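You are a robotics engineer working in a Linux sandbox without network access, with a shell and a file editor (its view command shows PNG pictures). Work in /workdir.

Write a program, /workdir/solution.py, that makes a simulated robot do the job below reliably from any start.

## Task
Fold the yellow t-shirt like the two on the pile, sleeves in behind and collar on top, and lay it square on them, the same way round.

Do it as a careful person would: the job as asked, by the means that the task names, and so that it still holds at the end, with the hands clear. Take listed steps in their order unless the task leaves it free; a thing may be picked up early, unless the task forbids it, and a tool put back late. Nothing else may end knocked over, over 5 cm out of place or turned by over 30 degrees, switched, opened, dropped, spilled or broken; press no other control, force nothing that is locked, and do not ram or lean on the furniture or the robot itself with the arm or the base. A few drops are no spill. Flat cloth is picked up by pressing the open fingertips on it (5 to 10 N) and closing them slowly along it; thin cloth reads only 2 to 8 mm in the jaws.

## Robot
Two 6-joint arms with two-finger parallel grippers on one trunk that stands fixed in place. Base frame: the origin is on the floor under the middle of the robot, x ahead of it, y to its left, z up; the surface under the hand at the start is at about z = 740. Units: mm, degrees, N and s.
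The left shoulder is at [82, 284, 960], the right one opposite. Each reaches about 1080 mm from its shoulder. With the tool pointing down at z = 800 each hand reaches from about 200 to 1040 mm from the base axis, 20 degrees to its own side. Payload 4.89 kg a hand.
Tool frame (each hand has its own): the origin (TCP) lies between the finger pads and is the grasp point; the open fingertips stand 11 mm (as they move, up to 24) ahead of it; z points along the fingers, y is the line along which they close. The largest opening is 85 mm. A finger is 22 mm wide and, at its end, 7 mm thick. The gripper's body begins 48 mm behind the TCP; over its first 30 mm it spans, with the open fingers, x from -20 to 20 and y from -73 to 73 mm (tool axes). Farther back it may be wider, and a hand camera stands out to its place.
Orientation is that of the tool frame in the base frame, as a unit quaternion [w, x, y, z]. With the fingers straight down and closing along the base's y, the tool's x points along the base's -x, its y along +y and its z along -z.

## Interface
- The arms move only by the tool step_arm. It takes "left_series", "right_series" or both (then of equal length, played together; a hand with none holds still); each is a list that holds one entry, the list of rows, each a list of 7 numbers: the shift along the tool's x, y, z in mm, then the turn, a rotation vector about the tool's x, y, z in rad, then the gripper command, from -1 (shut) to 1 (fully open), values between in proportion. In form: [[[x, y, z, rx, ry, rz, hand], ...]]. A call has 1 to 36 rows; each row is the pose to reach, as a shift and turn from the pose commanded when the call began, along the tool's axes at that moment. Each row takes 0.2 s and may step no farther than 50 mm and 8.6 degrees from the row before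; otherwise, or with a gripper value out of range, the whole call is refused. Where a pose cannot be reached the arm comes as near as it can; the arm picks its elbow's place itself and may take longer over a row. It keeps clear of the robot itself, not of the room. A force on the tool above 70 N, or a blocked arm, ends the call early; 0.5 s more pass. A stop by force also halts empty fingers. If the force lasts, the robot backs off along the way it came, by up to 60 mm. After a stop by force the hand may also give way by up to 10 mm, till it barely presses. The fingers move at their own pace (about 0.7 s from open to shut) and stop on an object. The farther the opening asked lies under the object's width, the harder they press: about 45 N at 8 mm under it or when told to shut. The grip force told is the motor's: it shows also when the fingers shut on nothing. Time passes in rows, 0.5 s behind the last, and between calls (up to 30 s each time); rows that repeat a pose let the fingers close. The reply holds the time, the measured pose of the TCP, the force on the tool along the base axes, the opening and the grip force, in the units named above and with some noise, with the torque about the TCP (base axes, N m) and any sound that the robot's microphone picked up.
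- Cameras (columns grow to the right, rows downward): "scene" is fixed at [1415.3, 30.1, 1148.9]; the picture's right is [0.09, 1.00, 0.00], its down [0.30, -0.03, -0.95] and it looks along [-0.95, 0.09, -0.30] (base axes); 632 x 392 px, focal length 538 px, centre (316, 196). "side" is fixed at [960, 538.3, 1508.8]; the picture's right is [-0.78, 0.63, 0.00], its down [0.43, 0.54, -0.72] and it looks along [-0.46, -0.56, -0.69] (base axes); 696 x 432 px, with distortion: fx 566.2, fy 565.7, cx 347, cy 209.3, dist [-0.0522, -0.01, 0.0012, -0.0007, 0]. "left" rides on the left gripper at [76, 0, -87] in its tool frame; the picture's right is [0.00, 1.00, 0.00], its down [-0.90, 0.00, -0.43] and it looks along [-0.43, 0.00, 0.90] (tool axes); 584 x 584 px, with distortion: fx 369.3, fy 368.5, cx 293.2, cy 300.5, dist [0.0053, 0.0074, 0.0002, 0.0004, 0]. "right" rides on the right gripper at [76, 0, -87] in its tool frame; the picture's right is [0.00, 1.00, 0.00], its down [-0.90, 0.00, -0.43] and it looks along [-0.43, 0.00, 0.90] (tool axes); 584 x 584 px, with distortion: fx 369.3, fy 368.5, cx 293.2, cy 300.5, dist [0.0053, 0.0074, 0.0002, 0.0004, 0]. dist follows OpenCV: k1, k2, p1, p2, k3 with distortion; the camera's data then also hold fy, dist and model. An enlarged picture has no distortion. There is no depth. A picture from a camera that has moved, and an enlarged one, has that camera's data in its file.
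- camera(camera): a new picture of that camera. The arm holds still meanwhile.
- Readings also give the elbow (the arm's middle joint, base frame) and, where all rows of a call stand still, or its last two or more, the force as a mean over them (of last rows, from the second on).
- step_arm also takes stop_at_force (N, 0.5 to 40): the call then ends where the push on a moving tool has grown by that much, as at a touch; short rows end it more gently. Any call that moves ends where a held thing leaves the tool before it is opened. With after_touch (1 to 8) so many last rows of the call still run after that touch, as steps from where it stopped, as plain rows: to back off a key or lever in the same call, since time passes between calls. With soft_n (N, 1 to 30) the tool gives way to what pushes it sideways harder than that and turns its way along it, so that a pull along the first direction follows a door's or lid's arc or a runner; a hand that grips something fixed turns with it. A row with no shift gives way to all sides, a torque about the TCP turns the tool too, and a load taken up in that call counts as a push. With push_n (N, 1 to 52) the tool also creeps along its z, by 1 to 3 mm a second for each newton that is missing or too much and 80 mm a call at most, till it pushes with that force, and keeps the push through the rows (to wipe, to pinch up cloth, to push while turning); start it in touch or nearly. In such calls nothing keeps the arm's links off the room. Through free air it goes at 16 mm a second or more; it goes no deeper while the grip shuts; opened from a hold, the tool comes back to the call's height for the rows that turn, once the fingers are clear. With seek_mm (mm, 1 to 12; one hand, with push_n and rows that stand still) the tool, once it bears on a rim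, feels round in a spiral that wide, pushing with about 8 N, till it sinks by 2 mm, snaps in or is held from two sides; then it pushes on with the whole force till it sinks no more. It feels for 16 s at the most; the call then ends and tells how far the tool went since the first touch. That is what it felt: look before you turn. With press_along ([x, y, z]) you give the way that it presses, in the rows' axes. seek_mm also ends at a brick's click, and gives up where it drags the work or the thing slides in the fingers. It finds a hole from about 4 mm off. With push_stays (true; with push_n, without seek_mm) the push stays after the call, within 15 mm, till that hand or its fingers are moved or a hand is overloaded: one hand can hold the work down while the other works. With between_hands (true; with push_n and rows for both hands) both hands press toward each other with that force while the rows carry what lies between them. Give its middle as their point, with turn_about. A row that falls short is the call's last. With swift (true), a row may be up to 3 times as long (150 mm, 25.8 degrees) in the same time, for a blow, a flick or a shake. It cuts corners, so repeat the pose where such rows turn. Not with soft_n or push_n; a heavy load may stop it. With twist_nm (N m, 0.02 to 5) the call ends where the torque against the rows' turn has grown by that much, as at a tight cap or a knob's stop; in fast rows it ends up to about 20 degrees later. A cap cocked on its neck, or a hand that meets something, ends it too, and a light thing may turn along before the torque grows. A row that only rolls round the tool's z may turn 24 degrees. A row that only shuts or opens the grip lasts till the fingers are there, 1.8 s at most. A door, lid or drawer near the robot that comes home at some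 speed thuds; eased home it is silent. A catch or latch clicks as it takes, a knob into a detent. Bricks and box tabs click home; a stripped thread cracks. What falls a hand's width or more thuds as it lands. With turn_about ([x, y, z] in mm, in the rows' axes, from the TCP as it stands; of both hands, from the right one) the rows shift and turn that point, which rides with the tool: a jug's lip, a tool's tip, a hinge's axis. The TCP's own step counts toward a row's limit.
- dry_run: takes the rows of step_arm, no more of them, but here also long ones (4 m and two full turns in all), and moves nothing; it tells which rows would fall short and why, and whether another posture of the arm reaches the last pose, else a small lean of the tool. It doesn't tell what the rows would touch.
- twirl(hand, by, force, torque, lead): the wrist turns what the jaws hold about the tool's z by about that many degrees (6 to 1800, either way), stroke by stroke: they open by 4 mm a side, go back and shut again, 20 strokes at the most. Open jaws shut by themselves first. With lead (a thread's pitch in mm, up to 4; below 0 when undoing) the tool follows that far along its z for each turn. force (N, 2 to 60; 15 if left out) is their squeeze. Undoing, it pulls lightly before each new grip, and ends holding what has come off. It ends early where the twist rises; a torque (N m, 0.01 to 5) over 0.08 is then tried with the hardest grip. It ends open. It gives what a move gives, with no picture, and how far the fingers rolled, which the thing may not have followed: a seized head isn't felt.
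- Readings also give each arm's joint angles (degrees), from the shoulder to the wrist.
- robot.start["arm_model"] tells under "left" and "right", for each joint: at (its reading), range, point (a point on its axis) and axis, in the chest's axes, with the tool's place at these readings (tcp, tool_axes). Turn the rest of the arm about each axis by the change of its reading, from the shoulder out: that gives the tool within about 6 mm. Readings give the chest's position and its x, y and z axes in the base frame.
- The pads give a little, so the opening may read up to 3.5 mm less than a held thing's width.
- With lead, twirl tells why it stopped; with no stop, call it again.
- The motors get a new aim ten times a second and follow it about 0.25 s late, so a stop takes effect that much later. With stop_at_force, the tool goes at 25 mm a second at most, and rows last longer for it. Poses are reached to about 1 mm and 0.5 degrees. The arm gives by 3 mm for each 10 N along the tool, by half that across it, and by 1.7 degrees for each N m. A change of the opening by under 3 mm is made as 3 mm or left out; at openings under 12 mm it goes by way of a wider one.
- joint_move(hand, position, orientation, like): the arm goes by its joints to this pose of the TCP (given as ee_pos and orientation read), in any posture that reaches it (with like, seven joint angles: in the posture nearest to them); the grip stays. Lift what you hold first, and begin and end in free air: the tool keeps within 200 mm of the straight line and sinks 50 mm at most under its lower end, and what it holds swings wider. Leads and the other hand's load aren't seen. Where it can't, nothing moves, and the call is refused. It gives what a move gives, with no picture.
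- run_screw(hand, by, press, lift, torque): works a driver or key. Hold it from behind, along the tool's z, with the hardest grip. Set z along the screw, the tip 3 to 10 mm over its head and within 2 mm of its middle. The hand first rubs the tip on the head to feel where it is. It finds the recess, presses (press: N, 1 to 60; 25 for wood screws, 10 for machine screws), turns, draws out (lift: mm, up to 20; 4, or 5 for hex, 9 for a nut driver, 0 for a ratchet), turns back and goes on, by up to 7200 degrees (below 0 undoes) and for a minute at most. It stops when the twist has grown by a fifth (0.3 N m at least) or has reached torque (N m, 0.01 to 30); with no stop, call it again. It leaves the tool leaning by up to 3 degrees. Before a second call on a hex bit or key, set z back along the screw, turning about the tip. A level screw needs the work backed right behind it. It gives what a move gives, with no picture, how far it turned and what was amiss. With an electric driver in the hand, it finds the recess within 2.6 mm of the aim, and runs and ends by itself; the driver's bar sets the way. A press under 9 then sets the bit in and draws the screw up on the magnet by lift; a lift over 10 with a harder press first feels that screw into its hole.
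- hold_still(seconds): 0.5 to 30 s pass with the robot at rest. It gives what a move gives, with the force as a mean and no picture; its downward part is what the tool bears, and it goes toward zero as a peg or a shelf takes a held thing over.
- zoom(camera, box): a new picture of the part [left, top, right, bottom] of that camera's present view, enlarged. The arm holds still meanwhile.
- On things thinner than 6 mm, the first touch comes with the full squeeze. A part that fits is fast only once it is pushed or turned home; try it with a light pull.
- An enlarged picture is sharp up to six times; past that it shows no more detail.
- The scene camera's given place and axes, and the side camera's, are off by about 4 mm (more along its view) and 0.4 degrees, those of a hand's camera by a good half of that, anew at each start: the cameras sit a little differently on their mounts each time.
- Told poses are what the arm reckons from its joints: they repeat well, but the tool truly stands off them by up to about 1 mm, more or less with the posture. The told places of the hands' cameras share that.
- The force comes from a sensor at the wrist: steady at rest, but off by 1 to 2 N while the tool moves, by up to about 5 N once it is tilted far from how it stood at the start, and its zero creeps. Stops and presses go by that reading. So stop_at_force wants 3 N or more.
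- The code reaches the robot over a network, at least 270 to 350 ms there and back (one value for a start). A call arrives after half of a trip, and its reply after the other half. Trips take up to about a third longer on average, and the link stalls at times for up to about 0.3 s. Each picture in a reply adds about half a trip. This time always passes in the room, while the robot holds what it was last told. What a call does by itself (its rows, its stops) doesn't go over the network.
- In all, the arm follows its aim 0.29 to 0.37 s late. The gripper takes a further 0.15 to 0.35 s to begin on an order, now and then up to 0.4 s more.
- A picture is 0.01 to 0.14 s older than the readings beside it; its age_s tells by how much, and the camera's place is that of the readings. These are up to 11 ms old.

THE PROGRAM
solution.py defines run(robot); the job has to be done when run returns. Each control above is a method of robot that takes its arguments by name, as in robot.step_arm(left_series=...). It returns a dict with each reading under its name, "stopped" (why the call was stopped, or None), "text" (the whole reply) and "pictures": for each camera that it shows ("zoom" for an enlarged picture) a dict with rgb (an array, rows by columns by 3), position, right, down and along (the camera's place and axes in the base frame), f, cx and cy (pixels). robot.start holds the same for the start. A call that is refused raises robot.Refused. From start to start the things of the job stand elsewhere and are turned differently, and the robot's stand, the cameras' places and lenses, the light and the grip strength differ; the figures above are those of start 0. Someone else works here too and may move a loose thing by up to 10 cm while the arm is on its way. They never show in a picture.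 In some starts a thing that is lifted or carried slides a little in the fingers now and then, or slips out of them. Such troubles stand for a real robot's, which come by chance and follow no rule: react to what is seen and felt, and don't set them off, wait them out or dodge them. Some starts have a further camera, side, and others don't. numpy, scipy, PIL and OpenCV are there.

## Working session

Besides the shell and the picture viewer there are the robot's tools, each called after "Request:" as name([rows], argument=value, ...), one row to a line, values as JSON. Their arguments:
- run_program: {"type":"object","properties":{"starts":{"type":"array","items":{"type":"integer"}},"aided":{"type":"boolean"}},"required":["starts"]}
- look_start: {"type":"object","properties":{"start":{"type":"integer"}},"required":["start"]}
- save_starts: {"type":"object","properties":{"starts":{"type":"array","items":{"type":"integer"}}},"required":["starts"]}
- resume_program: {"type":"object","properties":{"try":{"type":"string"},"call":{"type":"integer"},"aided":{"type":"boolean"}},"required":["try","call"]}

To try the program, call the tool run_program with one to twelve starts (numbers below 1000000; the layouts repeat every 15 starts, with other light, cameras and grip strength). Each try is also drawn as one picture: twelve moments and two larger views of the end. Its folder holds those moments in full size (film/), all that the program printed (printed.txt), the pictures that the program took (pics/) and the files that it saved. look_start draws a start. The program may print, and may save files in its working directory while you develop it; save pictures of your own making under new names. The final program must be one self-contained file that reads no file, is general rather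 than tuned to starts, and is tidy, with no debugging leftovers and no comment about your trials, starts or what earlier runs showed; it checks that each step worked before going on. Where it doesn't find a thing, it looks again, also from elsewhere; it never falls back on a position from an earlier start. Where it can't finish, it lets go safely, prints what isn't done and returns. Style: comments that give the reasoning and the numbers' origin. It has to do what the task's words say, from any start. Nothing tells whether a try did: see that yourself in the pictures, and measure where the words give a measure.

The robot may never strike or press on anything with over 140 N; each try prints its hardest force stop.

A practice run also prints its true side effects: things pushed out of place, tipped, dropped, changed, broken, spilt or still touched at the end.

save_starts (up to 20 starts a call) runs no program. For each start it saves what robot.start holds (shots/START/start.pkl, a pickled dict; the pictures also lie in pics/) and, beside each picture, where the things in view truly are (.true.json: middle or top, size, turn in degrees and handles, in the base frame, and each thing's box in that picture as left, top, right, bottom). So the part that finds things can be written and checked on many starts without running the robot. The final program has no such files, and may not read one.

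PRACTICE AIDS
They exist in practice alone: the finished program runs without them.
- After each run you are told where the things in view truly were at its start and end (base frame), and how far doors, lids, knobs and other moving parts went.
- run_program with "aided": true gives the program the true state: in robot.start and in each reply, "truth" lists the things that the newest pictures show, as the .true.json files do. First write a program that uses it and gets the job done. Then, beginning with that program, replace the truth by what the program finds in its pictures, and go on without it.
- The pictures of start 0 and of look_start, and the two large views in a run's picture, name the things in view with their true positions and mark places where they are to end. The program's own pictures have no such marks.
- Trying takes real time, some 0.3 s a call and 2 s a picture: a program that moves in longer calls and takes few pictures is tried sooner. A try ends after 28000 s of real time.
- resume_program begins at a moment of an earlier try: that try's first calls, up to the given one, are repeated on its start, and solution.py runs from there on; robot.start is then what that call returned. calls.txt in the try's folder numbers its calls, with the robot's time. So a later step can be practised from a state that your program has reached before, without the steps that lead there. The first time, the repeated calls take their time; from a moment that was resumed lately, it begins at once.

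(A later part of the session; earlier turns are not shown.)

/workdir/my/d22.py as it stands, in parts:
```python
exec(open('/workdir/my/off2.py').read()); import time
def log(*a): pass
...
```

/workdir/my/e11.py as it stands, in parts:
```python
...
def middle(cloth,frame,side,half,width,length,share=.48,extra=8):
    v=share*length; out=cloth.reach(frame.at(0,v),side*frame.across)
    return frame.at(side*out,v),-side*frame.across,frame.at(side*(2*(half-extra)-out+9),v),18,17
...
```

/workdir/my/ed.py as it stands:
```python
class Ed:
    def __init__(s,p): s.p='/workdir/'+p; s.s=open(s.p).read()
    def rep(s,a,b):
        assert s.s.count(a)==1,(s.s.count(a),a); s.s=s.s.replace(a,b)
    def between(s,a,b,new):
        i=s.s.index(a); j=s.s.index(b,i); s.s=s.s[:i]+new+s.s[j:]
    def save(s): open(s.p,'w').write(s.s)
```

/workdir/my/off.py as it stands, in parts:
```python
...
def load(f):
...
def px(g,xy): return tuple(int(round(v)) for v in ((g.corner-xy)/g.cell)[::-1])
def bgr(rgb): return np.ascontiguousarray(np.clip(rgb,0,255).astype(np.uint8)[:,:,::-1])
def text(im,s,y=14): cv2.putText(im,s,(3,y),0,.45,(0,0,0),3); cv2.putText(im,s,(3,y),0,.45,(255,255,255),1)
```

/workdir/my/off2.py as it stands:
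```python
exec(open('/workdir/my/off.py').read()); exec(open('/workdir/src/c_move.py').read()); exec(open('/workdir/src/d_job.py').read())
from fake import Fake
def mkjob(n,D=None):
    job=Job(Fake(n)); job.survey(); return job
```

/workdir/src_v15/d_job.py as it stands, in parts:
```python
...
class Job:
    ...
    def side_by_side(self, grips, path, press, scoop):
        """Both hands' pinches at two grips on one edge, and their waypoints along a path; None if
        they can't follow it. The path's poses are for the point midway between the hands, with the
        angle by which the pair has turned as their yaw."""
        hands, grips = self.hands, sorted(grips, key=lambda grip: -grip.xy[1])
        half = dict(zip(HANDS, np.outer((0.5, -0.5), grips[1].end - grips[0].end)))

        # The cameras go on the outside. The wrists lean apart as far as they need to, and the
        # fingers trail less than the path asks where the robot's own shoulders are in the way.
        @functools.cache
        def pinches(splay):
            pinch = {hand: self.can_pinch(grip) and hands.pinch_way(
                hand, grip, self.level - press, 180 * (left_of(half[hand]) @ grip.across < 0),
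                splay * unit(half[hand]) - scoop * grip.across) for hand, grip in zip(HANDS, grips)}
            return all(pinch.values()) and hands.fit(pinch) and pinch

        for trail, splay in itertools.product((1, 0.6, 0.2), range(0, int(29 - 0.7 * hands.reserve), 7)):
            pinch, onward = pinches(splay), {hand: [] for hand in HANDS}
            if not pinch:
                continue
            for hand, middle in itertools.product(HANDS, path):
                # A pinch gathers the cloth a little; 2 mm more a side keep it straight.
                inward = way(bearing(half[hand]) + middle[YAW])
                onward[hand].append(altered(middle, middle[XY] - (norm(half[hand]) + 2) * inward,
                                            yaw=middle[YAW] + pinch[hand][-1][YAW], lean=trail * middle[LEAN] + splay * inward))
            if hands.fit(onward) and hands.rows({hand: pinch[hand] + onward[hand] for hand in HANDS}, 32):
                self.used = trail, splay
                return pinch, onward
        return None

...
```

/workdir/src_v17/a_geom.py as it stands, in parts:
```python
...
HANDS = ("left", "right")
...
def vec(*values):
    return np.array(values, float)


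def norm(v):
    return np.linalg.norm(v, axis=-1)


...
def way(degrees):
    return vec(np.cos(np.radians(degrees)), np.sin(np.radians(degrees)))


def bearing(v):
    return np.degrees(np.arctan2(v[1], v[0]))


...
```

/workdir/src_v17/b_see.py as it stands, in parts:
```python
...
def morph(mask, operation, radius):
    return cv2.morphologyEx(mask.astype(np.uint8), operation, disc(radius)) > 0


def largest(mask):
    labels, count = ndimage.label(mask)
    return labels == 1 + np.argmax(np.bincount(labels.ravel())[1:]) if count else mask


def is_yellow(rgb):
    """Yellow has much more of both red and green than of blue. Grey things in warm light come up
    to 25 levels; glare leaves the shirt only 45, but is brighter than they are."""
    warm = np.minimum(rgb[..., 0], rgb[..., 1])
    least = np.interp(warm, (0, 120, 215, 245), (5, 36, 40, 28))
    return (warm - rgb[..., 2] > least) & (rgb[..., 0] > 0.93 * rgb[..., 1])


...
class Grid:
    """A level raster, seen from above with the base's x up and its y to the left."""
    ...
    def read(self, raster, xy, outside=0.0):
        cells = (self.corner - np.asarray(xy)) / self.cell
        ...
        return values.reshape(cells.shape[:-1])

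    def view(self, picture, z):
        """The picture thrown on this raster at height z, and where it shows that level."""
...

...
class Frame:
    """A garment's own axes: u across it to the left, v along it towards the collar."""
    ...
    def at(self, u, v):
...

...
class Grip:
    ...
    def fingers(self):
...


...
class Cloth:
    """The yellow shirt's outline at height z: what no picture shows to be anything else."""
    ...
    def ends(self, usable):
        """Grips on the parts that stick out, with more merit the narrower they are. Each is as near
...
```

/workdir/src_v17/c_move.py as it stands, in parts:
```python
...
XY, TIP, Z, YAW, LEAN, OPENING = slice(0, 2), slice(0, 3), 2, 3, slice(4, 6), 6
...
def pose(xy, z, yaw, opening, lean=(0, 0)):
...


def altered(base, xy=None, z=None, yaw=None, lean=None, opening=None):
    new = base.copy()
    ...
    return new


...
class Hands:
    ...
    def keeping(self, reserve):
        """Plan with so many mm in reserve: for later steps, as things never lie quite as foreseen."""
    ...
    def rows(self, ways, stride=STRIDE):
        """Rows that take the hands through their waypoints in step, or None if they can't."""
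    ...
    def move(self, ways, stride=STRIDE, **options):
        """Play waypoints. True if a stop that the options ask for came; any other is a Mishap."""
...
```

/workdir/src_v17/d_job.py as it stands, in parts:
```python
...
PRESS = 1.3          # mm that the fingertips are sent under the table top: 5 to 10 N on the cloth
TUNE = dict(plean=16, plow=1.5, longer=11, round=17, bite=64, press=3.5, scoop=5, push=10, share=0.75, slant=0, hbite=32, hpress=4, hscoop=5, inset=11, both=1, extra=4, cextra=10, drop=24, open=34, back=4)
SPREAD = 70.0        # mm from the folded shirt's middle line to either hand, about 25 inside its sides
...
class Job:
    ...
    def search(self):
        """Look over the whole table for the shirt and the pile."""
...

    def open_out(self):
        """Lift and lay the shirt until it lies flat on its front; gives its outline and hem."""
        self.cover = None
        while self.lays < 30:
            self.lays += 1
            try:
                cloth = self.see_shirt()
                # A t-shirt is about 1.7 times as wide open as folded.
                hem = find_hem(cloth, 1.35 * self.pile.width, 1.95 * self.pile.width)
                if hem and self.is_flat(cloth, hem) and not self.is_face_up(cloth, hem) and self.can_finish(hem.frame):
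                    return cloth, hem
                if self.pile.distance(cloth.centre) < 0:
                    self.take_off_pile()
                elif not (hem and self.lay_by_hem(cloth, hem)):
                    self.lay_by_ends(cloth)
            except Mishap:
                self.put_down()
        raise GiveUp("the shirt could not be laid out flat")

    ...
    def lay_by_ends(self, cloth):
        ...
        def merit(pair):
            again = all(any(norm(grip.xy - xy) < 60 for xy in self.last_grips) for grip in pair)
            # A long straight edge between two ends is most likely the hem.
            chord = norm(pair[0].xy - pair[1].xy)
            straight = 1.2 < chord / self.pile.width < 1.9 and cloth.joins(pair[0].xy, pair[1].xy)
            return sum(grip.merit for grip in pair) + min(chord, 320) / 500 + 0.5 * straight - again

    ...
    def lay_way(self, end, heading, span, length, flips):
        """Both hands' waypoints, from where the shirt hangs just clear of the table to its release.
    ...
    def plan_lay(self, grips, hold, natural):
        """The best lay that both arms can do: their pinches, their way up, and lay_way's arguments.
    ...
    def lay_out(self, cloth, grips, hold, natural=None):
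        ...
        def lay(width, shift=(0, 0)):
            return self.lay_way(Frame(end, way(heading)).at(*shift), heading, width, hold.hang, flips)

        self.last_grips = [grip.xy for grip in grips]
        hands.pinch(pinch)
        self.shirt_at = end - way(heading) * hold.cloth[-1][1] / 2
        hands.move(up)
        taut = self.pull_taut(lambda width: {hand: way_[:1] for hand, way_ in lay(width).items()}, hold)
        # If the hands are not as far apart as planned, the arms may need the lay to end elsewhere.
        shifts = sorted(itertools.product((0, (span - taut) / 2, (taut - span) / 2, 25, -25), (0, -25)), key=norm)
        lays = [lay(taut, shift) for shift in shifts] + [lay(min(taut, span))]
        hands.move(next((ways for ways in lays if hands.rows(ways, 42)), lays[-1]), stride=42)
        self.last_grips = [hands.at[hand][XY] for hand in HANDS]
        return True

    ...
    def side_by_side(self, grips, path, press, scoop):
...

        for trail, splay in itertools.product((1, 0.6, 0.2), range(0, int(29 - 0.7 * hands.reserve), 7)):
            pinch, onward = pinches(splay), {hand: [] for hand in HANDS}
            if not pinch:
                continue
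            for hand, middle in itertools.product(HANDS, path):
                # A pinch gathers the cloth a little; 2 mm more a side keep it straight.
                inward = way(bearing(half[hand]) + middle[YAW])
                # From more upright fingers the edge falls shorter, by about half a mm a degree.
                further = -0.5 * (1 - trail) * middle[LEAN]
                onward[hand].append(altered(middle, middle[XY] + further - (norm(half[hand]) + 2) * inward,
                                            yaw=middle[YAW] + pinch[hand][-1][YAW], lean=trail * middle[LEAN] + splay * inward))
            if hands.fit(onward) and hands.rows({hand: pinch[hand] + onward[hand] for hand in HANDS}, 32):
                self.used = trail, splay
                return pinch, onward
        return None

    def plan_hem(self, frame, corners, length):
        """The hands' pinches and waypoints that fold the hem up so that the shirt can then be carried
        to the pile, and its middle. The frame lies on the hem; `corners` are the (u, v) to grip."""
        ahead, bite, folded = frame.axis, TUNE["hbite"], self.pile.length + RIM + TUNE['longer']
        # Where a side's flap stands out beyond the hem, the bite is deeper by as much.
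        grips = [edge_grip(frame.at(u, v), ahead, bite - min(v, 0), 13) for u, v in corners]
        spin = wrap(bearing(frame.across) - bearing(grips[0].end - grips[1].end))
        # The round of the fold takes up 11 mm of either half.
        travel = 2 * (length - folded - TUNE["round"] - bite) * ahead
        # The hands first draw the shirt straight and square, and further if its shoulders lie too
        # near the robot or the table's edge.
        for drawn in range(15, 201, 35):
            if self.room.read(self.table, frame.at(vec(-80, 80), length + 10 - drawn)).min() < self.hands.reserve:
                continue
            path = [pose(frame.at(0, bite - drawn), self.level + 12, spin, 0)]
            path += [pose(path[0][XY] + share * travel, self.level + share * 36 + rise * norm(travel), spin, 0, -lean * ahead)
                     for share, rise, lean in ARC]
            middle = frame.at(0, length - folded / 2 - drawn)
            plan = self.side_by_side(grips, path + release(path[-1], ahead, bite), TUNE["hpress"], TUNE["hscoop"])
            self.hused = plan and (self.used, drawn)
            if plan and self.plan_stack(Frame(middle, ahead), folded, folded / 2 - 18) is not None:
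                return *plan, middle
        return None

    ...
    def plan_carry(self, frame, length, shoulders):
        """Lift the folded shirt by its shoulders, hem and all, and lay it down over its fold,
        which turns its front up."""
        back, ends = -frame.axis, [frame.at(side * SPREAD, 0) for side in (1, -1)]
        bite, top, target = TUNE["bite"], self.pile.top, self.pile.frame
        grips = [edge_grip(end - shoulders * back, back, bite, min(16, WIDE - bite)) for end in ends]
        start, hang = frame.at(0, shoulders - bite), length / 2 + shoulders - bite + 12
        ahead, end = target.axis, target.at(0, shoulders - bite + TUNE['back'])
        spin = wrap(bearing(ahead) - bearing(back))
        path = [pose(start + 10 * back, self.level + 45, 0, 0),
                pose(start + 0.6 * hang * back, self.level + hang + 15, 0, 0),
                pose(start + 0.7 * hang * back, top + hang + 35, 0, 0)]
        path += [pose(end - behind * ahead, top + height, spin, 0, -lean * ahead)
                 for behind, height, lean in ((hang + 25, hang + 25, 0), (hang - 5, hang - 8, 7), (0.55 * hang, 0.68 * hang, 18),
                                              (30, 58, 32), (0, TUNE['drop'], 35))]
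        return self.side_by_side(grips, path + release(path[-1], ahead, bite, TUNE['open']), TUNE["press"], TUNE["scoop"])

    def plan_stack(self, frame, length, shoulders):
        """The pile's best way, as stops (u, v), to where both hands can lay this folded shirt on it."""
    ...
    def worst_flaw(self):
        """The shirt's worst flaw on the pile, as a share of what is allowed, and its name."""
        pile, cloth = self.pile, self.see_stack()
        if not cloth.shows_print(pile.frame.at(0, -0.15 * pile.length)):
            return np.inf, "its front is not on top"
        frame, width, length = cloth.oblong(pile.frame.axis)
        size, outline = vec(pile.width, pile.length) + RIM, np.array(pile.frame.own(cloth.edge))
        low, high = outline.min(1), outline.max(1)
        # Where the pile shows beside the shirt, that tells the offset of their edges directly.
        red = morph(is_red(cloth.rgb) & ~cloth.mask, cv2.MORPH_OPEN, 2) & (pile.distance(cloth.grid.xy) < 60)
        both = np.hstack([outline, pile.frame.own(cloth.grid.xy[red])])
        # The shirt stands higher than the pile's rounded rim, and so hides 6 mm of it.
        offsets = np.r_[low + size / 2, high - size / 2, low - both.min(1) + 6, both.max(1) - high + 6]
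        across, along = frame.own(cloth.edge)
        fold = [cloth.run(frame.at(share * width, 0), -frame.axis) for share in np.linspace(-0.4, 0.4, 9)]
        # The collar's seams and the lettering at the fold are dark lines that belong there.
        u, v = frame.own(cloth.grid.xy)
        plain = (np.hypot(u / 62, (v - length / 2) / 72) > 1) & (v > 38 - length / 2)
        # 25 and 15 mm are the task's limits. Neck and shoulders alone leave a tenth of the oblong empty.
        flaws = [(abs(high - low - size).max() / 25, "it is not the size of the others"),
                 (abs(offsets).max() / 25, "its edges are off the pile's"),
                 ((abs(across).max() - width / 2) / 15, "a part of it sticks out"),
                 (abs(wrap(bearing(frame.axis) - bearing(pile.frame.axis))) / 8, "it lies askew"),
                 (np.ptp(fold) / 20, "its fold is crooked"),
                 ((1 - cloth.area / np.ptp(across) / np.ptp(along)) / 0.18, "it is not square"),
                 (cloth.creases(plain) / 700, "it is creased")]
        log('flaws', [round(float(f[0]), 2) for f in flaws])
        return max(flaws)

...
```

```bash
cd /workdir; cat > my/d23.py <<'EOF'
"""pictures that begin each opening round: d23.py RUN starts cols size [after-regex]"""
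exec(open('/workdir/my/off.py').read()); import re
run,starts,cols,size=sys.argv[1],sys.argv[2].split(','),int(sys.argv[3]),int(sys.argv[4]); ims=[]
for s in starts:
    d=f'/workdir/runs/{run}_start{s}/'; on=len(sys.argv)<6; want=True; row=[]
    for l in open(d+'log.txt'):
        if not on and re.match(sys.argv[5],l): on=True
        if l.startswith(('pull','drag','MISHAP')): want=True
        if on and want and l.startswith('pic') and l.split()[1].endswith(('_o','_back')):
            want=False; n=l.split()[1]; p,t,_=load(d+n+'.pkl'); rgb=p['rgb']; m=largest(morph(is_yellow(rgb.astype(float))&(p['clear']>0),cv2.MORPH_OPEN,2))
            if m.sum()<50: continue
            g=Grid(vec(600,-200),vec(700,900),8.); r,seen=g.view(p,745.); m=largest(is_yellow(r)&seen); c=g.xy[m].mean(0)
            g=Grid(c,300,600/size); im=bgr(g.view(p,745.)[0].astype('u1'))[:size,:size].copy(); text(im,s+' '+n); row.append(im)
    row=row[:cols]; ims.append(np.hstack(row+[np.zeros((size,size,3),'u1')]*(cols-len(row))))
cv2.imwrite('/workdir/my/v.png',np.vstack(ims))
EOF
rm -f my/v.png; python my/d23.py 017 28,30,41,34,38,16 7 260 drag
```

```text
(no output)
```

View /workdir/my/v.png

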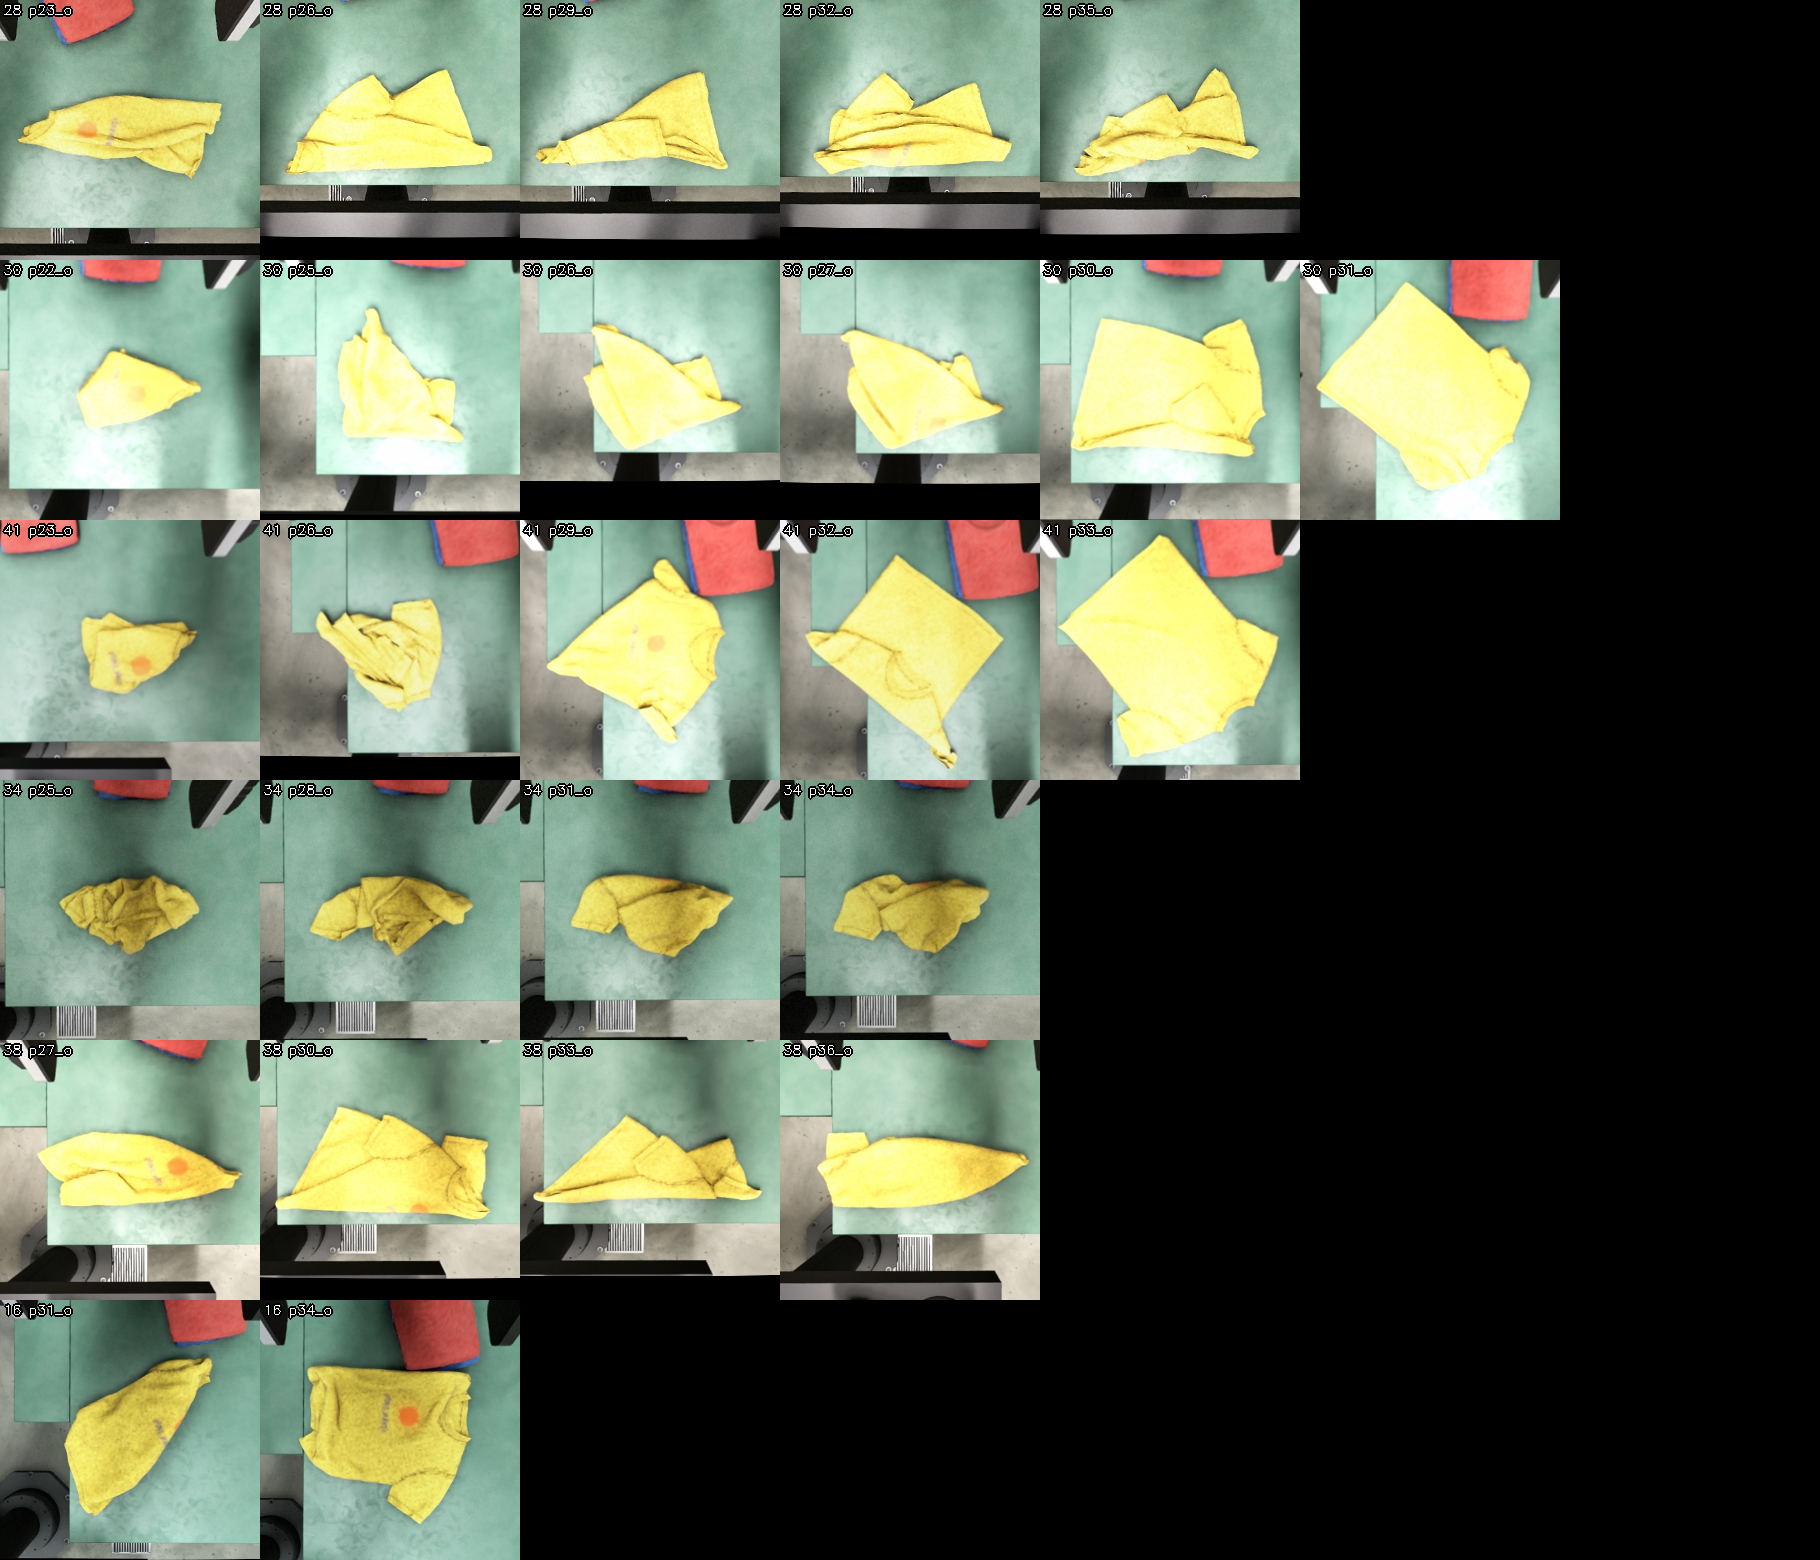

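```bash
cd /workdir; cat my/off.py | cut -c1-200; grep -v "^pull\|^t=\|^start\|^see_pile\|^snap" runs/017_start28/log.txt | sed -n '/^drag/,$p' | cut -c1-200
```

```text
import pickle,glob,sys,json
exec(open('/workdir/src/a_geom.py').read()); exec(open('/workdir/src/b_see.py').read())
sys.path.insert(0,'/workdir/my'); from montage import mont
ST=pickle.load(open('/workdir/shots/0/start.pkl','rb'))
ARMS={h:Arm(ST['arm_model'][h],np.array(ST['chest position'])) for h in HANDS}
def qR(q): return Rotation.from_quat(np.roll(q,-1)).as_matrix()
def prep(p,r,h=None):
    if h is None: h=min(HANDS,key=lambda h:norm(np.array(r[h+'_ee_pos'])-p['position']))
    o=HANDS[h=='left']
    p['clear']=clear_of_robot(p,np.array(r[h+'_ee_pos']),qR(r[h+'_orientation']),r[h+'_grip_width'],ARMS[o].solve(np.array(r[o+'_ee_pos']),qR(r[o+'_orientation']))[0]); return p
def load(f):
    d=pickle.load(open(f,'rb')); p=d['pic']; p['rgb']=cv2.imdecode(p['rgb'],1)
    if p.get('clear') is None:
        if 'left_ee_pos' in d.get('read',{}): prep(p,d['read'])
        else:
            L=np.radians(CAMERA_LEAN); y=p['right']; z=np.cos(L)*p['along']-np.sin(L)*p['down']; z=unit(z); x=np.cross(y,z); R=np.stack([x,y,z],1)
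            p['clear']=clear_of_robot(p,p['position']-R@CAMERA,R,85,{})
    elif p['clear'].ndim==1: p['clear']=cv2.imdecode(p['clear'],0)
    return p,d.get('truth'),d
def px(g,xy): return tuple(int(round(v)) for v in ((g.corner-xy)/g.cell)[::-1])
def bgr(rgb): return np.ascontiguousarray(np.clip(rgb,0,255).astype(np.uint8)[:,:,::-1])
def text(im,s,y=14): cv2.putText(im,s,(3,y),0,.45,(0,0,0),3); cv2.putText(im,s,(3,y),0,.45,(255,255,255),1)
drag
pic p23_o #130 {'own_corners': [[356.0, -216.0, 742.0], [462.0, -259.0, 742.0], [379.0, -28.0, 741.0], [386.0, 21.0, 747.0]], 'neck': [437.0, 184.0, 752.0], 'top_z': 783.0, 'lies_open': 0.38}
pic p24_o #133 {'own_corners': [[356.0, -216.0, 742.0], [462.0, -259.0, 742.0], [379.0, -28.0, 741.0], [386.0, 21.0, 747.0]], 'neck': [437.0, 184.0, 752.0], 'top_z': 783.0, 'lies_open': 0.38}
pic p25_o #137 {'own_corners': [[356.0, -216.0, 742.0], [462.0, -259.0, 742.0], [379.0, -28.0, 741.0], [386.0, 21.0, 747.0]], 'neck': [437.0, 184.0, 752.0], 'top_z': 783.0, 'lies_open': 0.38}
plan_lay 20 [748.0, 57.7] ([280.0, -10.0], 180, (0, 0))
pic p26_o #149 {'own_corners': [[459.0, -145.0, 742.0], [282.0, -224.0, 748.0], [443.0, 37.0, 741.0], [366.0, 102.0, 741.0]], 'neck': [258.0, 208.0, 763.0], 'top_z': 778.0, 'lies_open': 0.49}
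pic p27_o #152 {'own_corners': [[459.0, -145.0, 742.0], [282.0, -224.0, 748.0], [443.0, 37.0, 741.0], [366.0, 102.0, 741.0]], 'neck': [258.0, 208.0, 763.0], 'top_z': 778.0, 'lies_open': 0.49}
pic p28_o #157 {'own_corners': [[459.0, -145.0, 742.0], [282.0, -224.0, 748.0], [443.0, 37.0, 741.0], [366.0, 102.0, 741.0]], 'neck': [258.0, 208.0, 763.0], 'top_z': 778.0, 'lies_open': 0.49}
plan_lay 20 [748.0, 57.7] ([280.0, -10.0], 180, (0, 0))
pic p29_o #169 {'own_corners': [[256.0, -225.0, 750.0], [433.0, -164.0, 742.0], [357.0, -51.0, 751.0], [332.0, 36.0, 756.0]], 'neck': [272.0, 183.0, 769.0], 'top_z': 783.0, 'lies_open': 0.34}
pic p30_o #172 {'own_corners': [[256.0, -225.0, 750.0], [433.0, -164.0, 742.0], [357.0, -51.0, 751.0], [332.0, 36.0, 756.0]], 'neck': [272.0, 183.0, 769.0], 'top_z': 783.0, 'lies_open': 0.34}
pic p31_o #176 {'own_corners': [[256.0, -225.0, 750.0], [433.0, -164.0, 742.0], [357.0, -51.0, 751.0], [332.0, 36.0, 756.0]], 'neck': [272.0, 183.0, 769.0], 'top_z': 783.0, 'lies_open': 0.34}
plan_lay 20 [748.0, 57.7] ([280.0, -10.0], 180, (0, 0))
MISHAP stopped in row 31 (left hand): the force on the tool passed its limit at 70 N (the readings are from after the stop); the commanded pose is now the measured one
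pic p32_o #188 {'own_corners': [[401.0, -166.0, 742.0], [271.0, -209.0, 755.0], [437.0, 62.0, 747.0], [348.0, 167.0, 745.0]], 'neck': [234.0, 190.0, 746.0], 'top_z': 780.0, 'lies_open': 0.43}
pic p33_o #191 {'own_corners': [[401.0, -166.0, 742.0], [271.0, -209.0, 755.0], [437.0, 62.0, 747.0], [348.0, 167.0, 745.0]], 'neck': [234.0, 190.0, 746.0], 'top_z': 780.0, 'lies_open': 0.43}
pic p34_o #196 {'own_corners': [[401.0, -166.0, 742.0], [271.0, -209.0, 755.0], [437.0, 62.0, 747.0], [348.0, 167.0, 745.0]], 'neck': [234.0, 190.0, 746.0], 'top_z': 780.0, 'lies_open': 0.43}
plan_lay 20 [748.0, 57.7] ([280.0, -10.0], 180, (0, 0))
pic p35_o #210 {'own_corners': [[271.0, -199.0, 749.0], [430.0, -124.0, 742.0], [404.0, 7.0, 744.0], [347.0, 138.0, 743.0]], 'neck': [266.0, 184.0, 748.0], 'top_z': 790.0, 'lies_open': 0.34}
pic p36_o #213 {'own_corners': [[271.0, -199.0, 749.0], [430.0, -124.0, 742.0], [404.0, 7.0, 744.0], [347.0, 138.0, 743.0]], 'neck': [266.0, 184.0, 748.0], 'top_z': 790.0, 'lies_open': 0.34}
pic p37_o #218 {'own_corners': [[271.0, -199.0, 749.0], [430.0, -124.0, 742.0], [404.0, 7.0, 744.0], [347.0, 138.0, 743.0]], 'neck': [266.0, 184.0, 748.0], 'top_z': 790.0, 'lies_open': 0.34}
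plan_lay 20 [748.0, 57.7] ([280.0, -10.0], 180, (0, 0))
MISHAP stopped in row 34 (left hand): the force on the tool passed its limit at 70 N (the readings are from after the stop); the commanded pose is now the measured one
time up
```

```bash
cd /workdir; cat > my/d24.py <<'EOF'
"""ends and best pairs for each lay by ends: d24.py RUN starts cols size"""
exec(open('/workdir/my/off2.py').read()); import re,ast
def log(*a): pass
run,starts,cols,size=sys.argv[1],sys.argv[2].split(','),int(sys.argv[3]),int(sys.argv[4]); ims=[]
for s in starts:
    d=f'/workdir/runs/{run}_start{s}/'; job=mkjob(int(s)%15); seq=[]; row=[]; last=[]
    for l in open(d+'log.txt'):
        if l.startswith('pic') and l.split()[1].endswith('_o'): seq.append(l.split()[1])
        m=re.search(r'\| l\d+ \[(\d+), (-?\d+), \d+\].*w=2\d\.\d \| r\d+ \[(\d+), (-?\d+)',l)
        if m and not seq: last=[vec(*map(int,m.groups()[:2])),vec(*map(int,m.groups()[2:]))]
        if l.startswith(('plan_lay','drag','open_out')):
            if len(seq)>=3:
                P=[load(d+n+'.pkl') for n in seq[-3:]]; t=P[0][1]; c=Cloth(Grid(vec(600,-200),vec(500,700),6.),[P[0][0]],745.)
                c=Cloth(Grid(c.centre,400,2.),[p[0] for p in P],746.); job.last_grips=last; tried=[]
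                job.hands.look=lambda *a,it=iter(P[1:]),**k: next(it)[0]
                def lo(cl,pair,hold):
                    with job.hands.keeping(0): ok=all(map(job.can_pinch,pair)) and job.plan_lay(pair,hold,None)
                    tried.append((pair,ok)); return bool(ok)
                job.lay_out=lo; job.drag=lambda *a:None
                job.lay_by_ends(c); g=c.grid; im=bgr(c.rgb)
                for e in c.ends(job.can_pinch):
                    a,b=e.fingers(); cv2.line(im,px(g,a),px(g,b),(255,0,0),2); cv2.putText(im,'%.2f'%e.merit,px(g,e.xy),0,.45,(0,0,0),1)
                for pair,ok in tried: cv2.line(im,px(g,pair[0].xy),px(g,pair[1].xy),(0,160,0) if ok else (0,0,255),1)
                for xy in last: cv2.circle(im,px(g,xy),12,(200,0,200),1)
                if t and 'own_corners' in t:
                    for k,q in enumerate(t['own_corners']): cv2.circle(im,px(g,vec(*q[:2])),3,(0,0,255) if k<2 else (0,0,0),-1)
                im=cv2.resize(im[50:-50,50:-50],(size,size)); text(im,s+' '+seq[-3]); row.append(im)
            seq=[]
    ims+=row[1:]
ims+=[ims[0]*0]*(-len(ims)%cols); cv2.imwrite('/workdir/my/v.png',np.vstack([np.hstack(ims[i:i+cols]) for i in range(0,len(ims),cols)]))
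EOF
rm -f my/v.png; time python my/d24.py 017 28,30,41,38,37,33,42 6 310
```

```text
real	0m30.965s
user	0m30.815s
sys	0m0.465s
```

View /workdir/my/v.png

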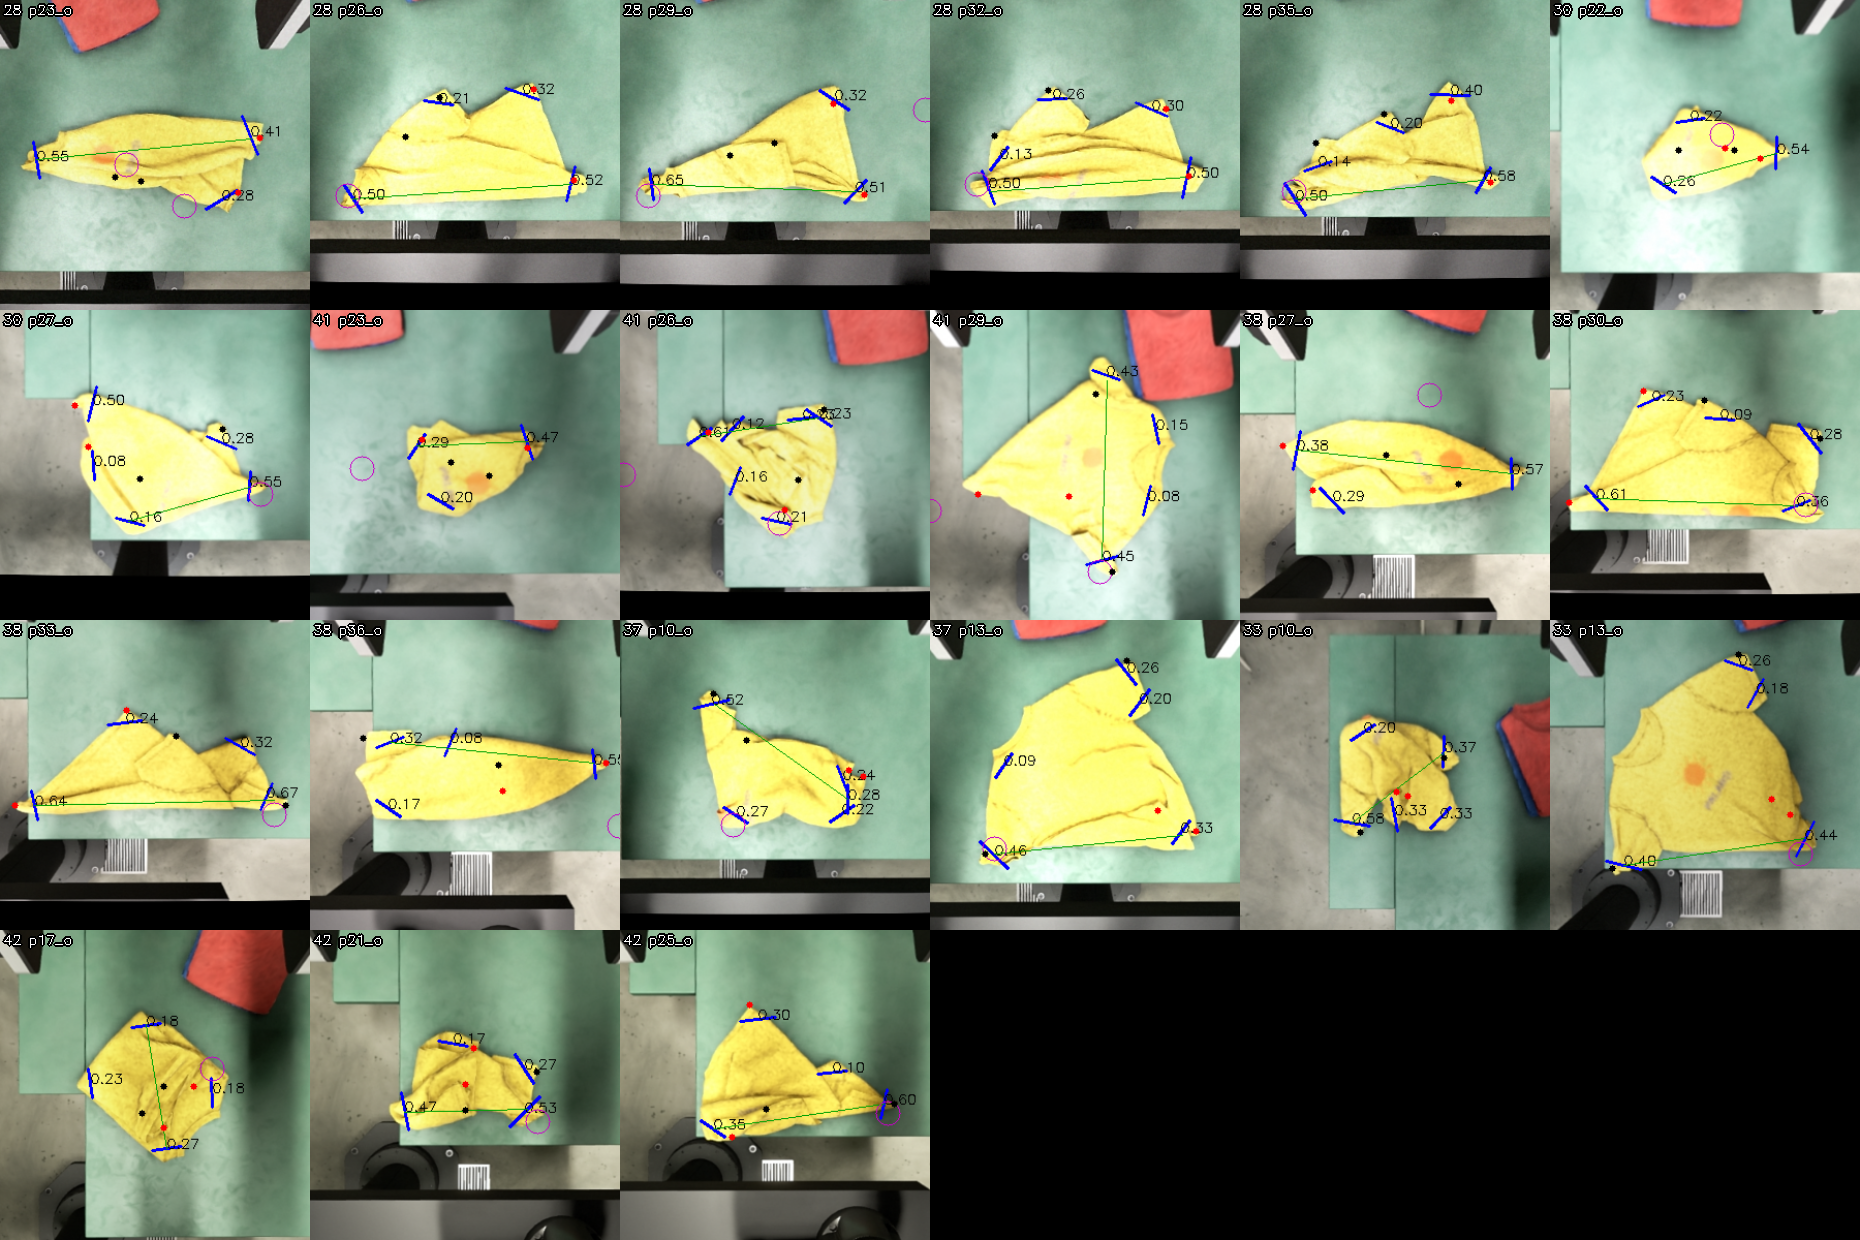

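```bash
cd /workdir; cat > my/d22.py <<'EOF'
exec(open('/workdir/my/off2.py').read()); import time
def log(*a): pass
for L,end in((4,(330,-410)),(8,(330,-410)),(3,(330,-400)),(9,(350,-410))):
  job=mkjob(L); H=job.hands
  for flips in((0,180),(0,0)):
   for w in (240,285,330,380):
    ok=[]
    for su in(0,-30,30,-60,60,-100,100,-150,150):
        for sv in(0,-25,-60,-110):
            ways=job.lay_way(Frame(end,way(180)).at(su,sv),180,w,330,flips)
            for h in HANDS: H.at[h]=ways[h][0].copy()
            if H.rows(ways,42): ok.append((su,sv))
    print(L,flips,w,sorted(ok,key=norm)[:5])
  break
EOF
python my/d22.py
```

```text
4 (0, 180) 240 [(-100, -60), (-60, -110), (-100, -110), (-150, 0), (-150, -25)]
4 (0, 180) 285 [(-100, -60), (-60, -110), (-100, -110), (-150, 0), (-150, -25)]
4 (0, 180) 330 [(-60, -60), (-100, 0), (-100, -25), (-30, -110), (-100, -60)]
4 (0, 180) 380 [(-30, -25), (-60, 0), (-60, -25), (-30, -60), (-60, -60)]
4 (0, 0) 240 [(-100, -60), (-60, -110), (-100, -110), (-150, 0), (-150, -25)]
4 (0, 0) 285 [(-100, -60), (-60, -110), (-100, -110), (-150, 0), (-150, -25)]
4 (0, 0) 330 [(-60, -60), (-100, 0), (-100, -25), (-30, -110), (-100, -60)]
4 (0, 0) 380 [(-30, -25), (-60, 0), (-60, -25), (-30, -60), (-60, -60)]
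```

```bash
cd /workdir; python - <<'EOF'
import sys; sys.path.insert(0,'my')
from ed import Ed
e=Ed('src/d_job.py')
e.rep('''                # From more upright fingers the edge falls shorter, by about half a mm a degree.
                further = -0.5 * (1 - trail) * middle[LEAN]
                onward[hand].append(altered(middle, middle[XY] + further - (norm(half[hand]) + 2) * inward,''','''                onward[hand].append(altered(middle, middle[XY] - (norm(half[hand]) + 2) * inward,''')
e.rep('''        # The round of the fold takes up 11 mm of either half.
        travel = 2 * (length - folded - TUNE["round"] - bite) * ahead
''','')
e.rep('''            path = [pose(frame.at(0, bite - drawn), self.level + 12, spin, 0)]
''','''            # The round of the fold takes up 8 mm of either half, and up to 15 mm of the draw only stretch it.
            travel = (2 * (length - folded - TUNE["round"] - bite) + min(0.3 * drawn, 15)) * ahead
            path = [pose(frame.at(0, bite - drawn), self.level + 12, spin, 0)]
''')
e.rep('round=17','round=8')
e.rep("middle = frame.at(0, length - folded / 2 - drawn)","middle = frame.at(0, length - folded / 2 - drawn + min(0.3 * drawn, 15))")
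e.rep('''        bite, top, target = TUNE["bite"], self.pile.top, self.pile.frame
''','''        # The longer it is, the further the hem lies from the shoulders, and the pinch must take it too.
        bite, top, target = np.clip(length - self.pile.length + 42, 64, 76), self.pile.top, self.pile.frame
''')
e.rep("bite=64, ","")
e.rep('''        shifts = sorted(itertools.product((0, (span - taut) / 2, (taut - span) / 2, 25, -25), (0, -25)), key=norm)
        lays = [lay(taut, shift) for shift in shifts] + [lay(min(taut, span))]
        hands.move(next((ways for ways in lays if hands.rows(ways, 42)), lays[-1]), stride=42)
        self.last_grips = [hands.at[hand][XY] for hand in HANDS]
''','''        shifts = sorted(itertools.product(range(-150, 151, 25), (0, -25, -60, -100)), key=norm)
        lays = (lay(width, shift) for width in (taut, min(taut, span)) for shift in shifts)
        ways = next((ways for ways in lays if hands.rows(ways, 42)), lay(taut))
        hands.move(ways, stride=42)
        self.last_grips = [ways[hand][3][XY] for hand in HANDS]
''')
e.rep("any(norm(grip.xy - xy) < 60 for xy in self.last_grips)","any(norm(grip.xy - xy) < 90 for xy in self.last_grips)")
e.rep("straight = 1.2 < chord / self.pile.width < 1.9","straight = 0.85 < chord / self.pile.width < 1.8")
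e.rep("bearing(pile.frame.axis))) / 8,","bearing(pile.frame.axis))) / 10,")
e.save()
EOF
cat > my/d22.py <<'EOF'
exec(open('/workdir/my/off2.py').read()); import time
def log(*a): pass
job=mkjob(12); H=job.hands; pile=job.pile
pile.frame=Frame((803.7,-429.8),way(-23.2))
pc=job.plan_carry
def p2(*a):
    r=pc(*a); print('   carry',np.round(pile.frame.origin),bool(r) and job.used); return r
job.plan_carry=p2
for F,L in ((Frame((541.5,-263.8),way(-130.3)),253),(Frame((492.5,-321.3),way(-132.4)),238),(Frame((520,-290),way(-132.4)),238)):
    for res in(12,0):
        with H.keeping(res): print(res,job.plan_stack(F,L,L/2-18))
EOF
python my/d22.py
```

```text
   carry [ 397. -516.] False
   carry [ 433. -532.] (0.6, 7)
12 (array([0., 0.]), array([-240.,    0.]), array([-240., -300.]))
   carry [ 386. -490.] False
   carry [ 415. -524.] False
   carry [ 381. -553.] False
   carry [ 460. -522.] (0.6, 7)
0 (array([0., 0.]), array([-220.,    0.]), array([-220., -280.]))
   carry [ 804. -277.] False
   carry [ 877. -157.] False
   carry [ 373. -572.] False
   carry [ 827. -222.] False
   carry [ 743. -165.] (1, 14)
12 (array([0., 0.]), array([220.,   0.]), array([ 220., -160.]))
   carry [ 827. -222.] False
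   carry [ 843. -186.] False
   carry [ 804. -277.] False
   carry [ 754. -191.] (1, 7)
0 (array([0., 0.]), array([200., -60.]), array([ 200., -140.]))
   carry [ 381. -553.] False
   carry [ 426. -551.] (0.2, 7)
12 (array([0., 0.]), array([-260.,    0.]), array([-260., -300.]))
   carry [ 389. -535.] False
   carry [ 804. -277.] False
   carry [ 426. -551.] (0.6, 7)
0 (array([0., 0.]), array([-260.,    0.]), array([-260., -300.]))
```

```bash
cd /workdir; cat > my/d25.py <<'EOF'
"""top-down views in fixed base window: d25.py RUN start regex cols size cx cy half"""
exec(open('/workdir/my/off.py').read()); import re
run,starts,rx,cols,size=sys.argv[1],sys.argv[2].split(','),sys.argv[3],int(sys.argv[4]),int(sys.argv[5]); c=vec(*map(float,sys.argv[6:8])); half=float(sys.argv[8]); ims=[]
for s in starts:
    for f in sorted(glob.glob(f'/workdir/runs/{run}_start{s}/p*.pkl')):
        n=f.split('/')[-1][:-4]
        if not re.search(rx,n): continue
        p,t,_=load(f); g=Grid(c,half,2*half/size); im=bgr(g.view(p,742.)[0].astype('u1'))[:size,:size].copy()
        for k in range(-1200,1300,100):
            for j in range(0,1300,100): cv2.circle(im,px(g,vec(j,k)),1 if k%500 or j%500 else 3,(0,0,0),-1)
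        for r in(927,1030): cv2.circle(im,px(g,vec(60,420)),int(r/g.cell),(255,0,0),1)
        text(im,s+' '+n); ims.append(im)
ims+=[ims[0]*0]*(-len(ims)%cols); cv2.imwrite('/workdir/my/v.png',np.vstack([np.hstack(ims[i:i+cols]) for i in range(0,len(ims),cols)]))
EOF
grep "^pic" runs/017_start16/log.txt | cut -d' ' -f2 | tr '\n' ' '; rm -f my/v.png; python my/d25.py 017 16 'p(07|10|16|17|18|19|20|21)' 4 460 600 -500 420
```

```text
p01_s p02_s p03_s p04_s p05_s p06_s p07_o p08_o p09_o p10_o p11_o p12_o p13_o p14_o p15_f p16_f p17_f p18_f p19_half p20_st p21_st p22_st p23_st p24_back p25_back p26_back p27_back p28_o p29_back p30_o p31_o p32_o p33_o p34_o p35_o p36_o 
```

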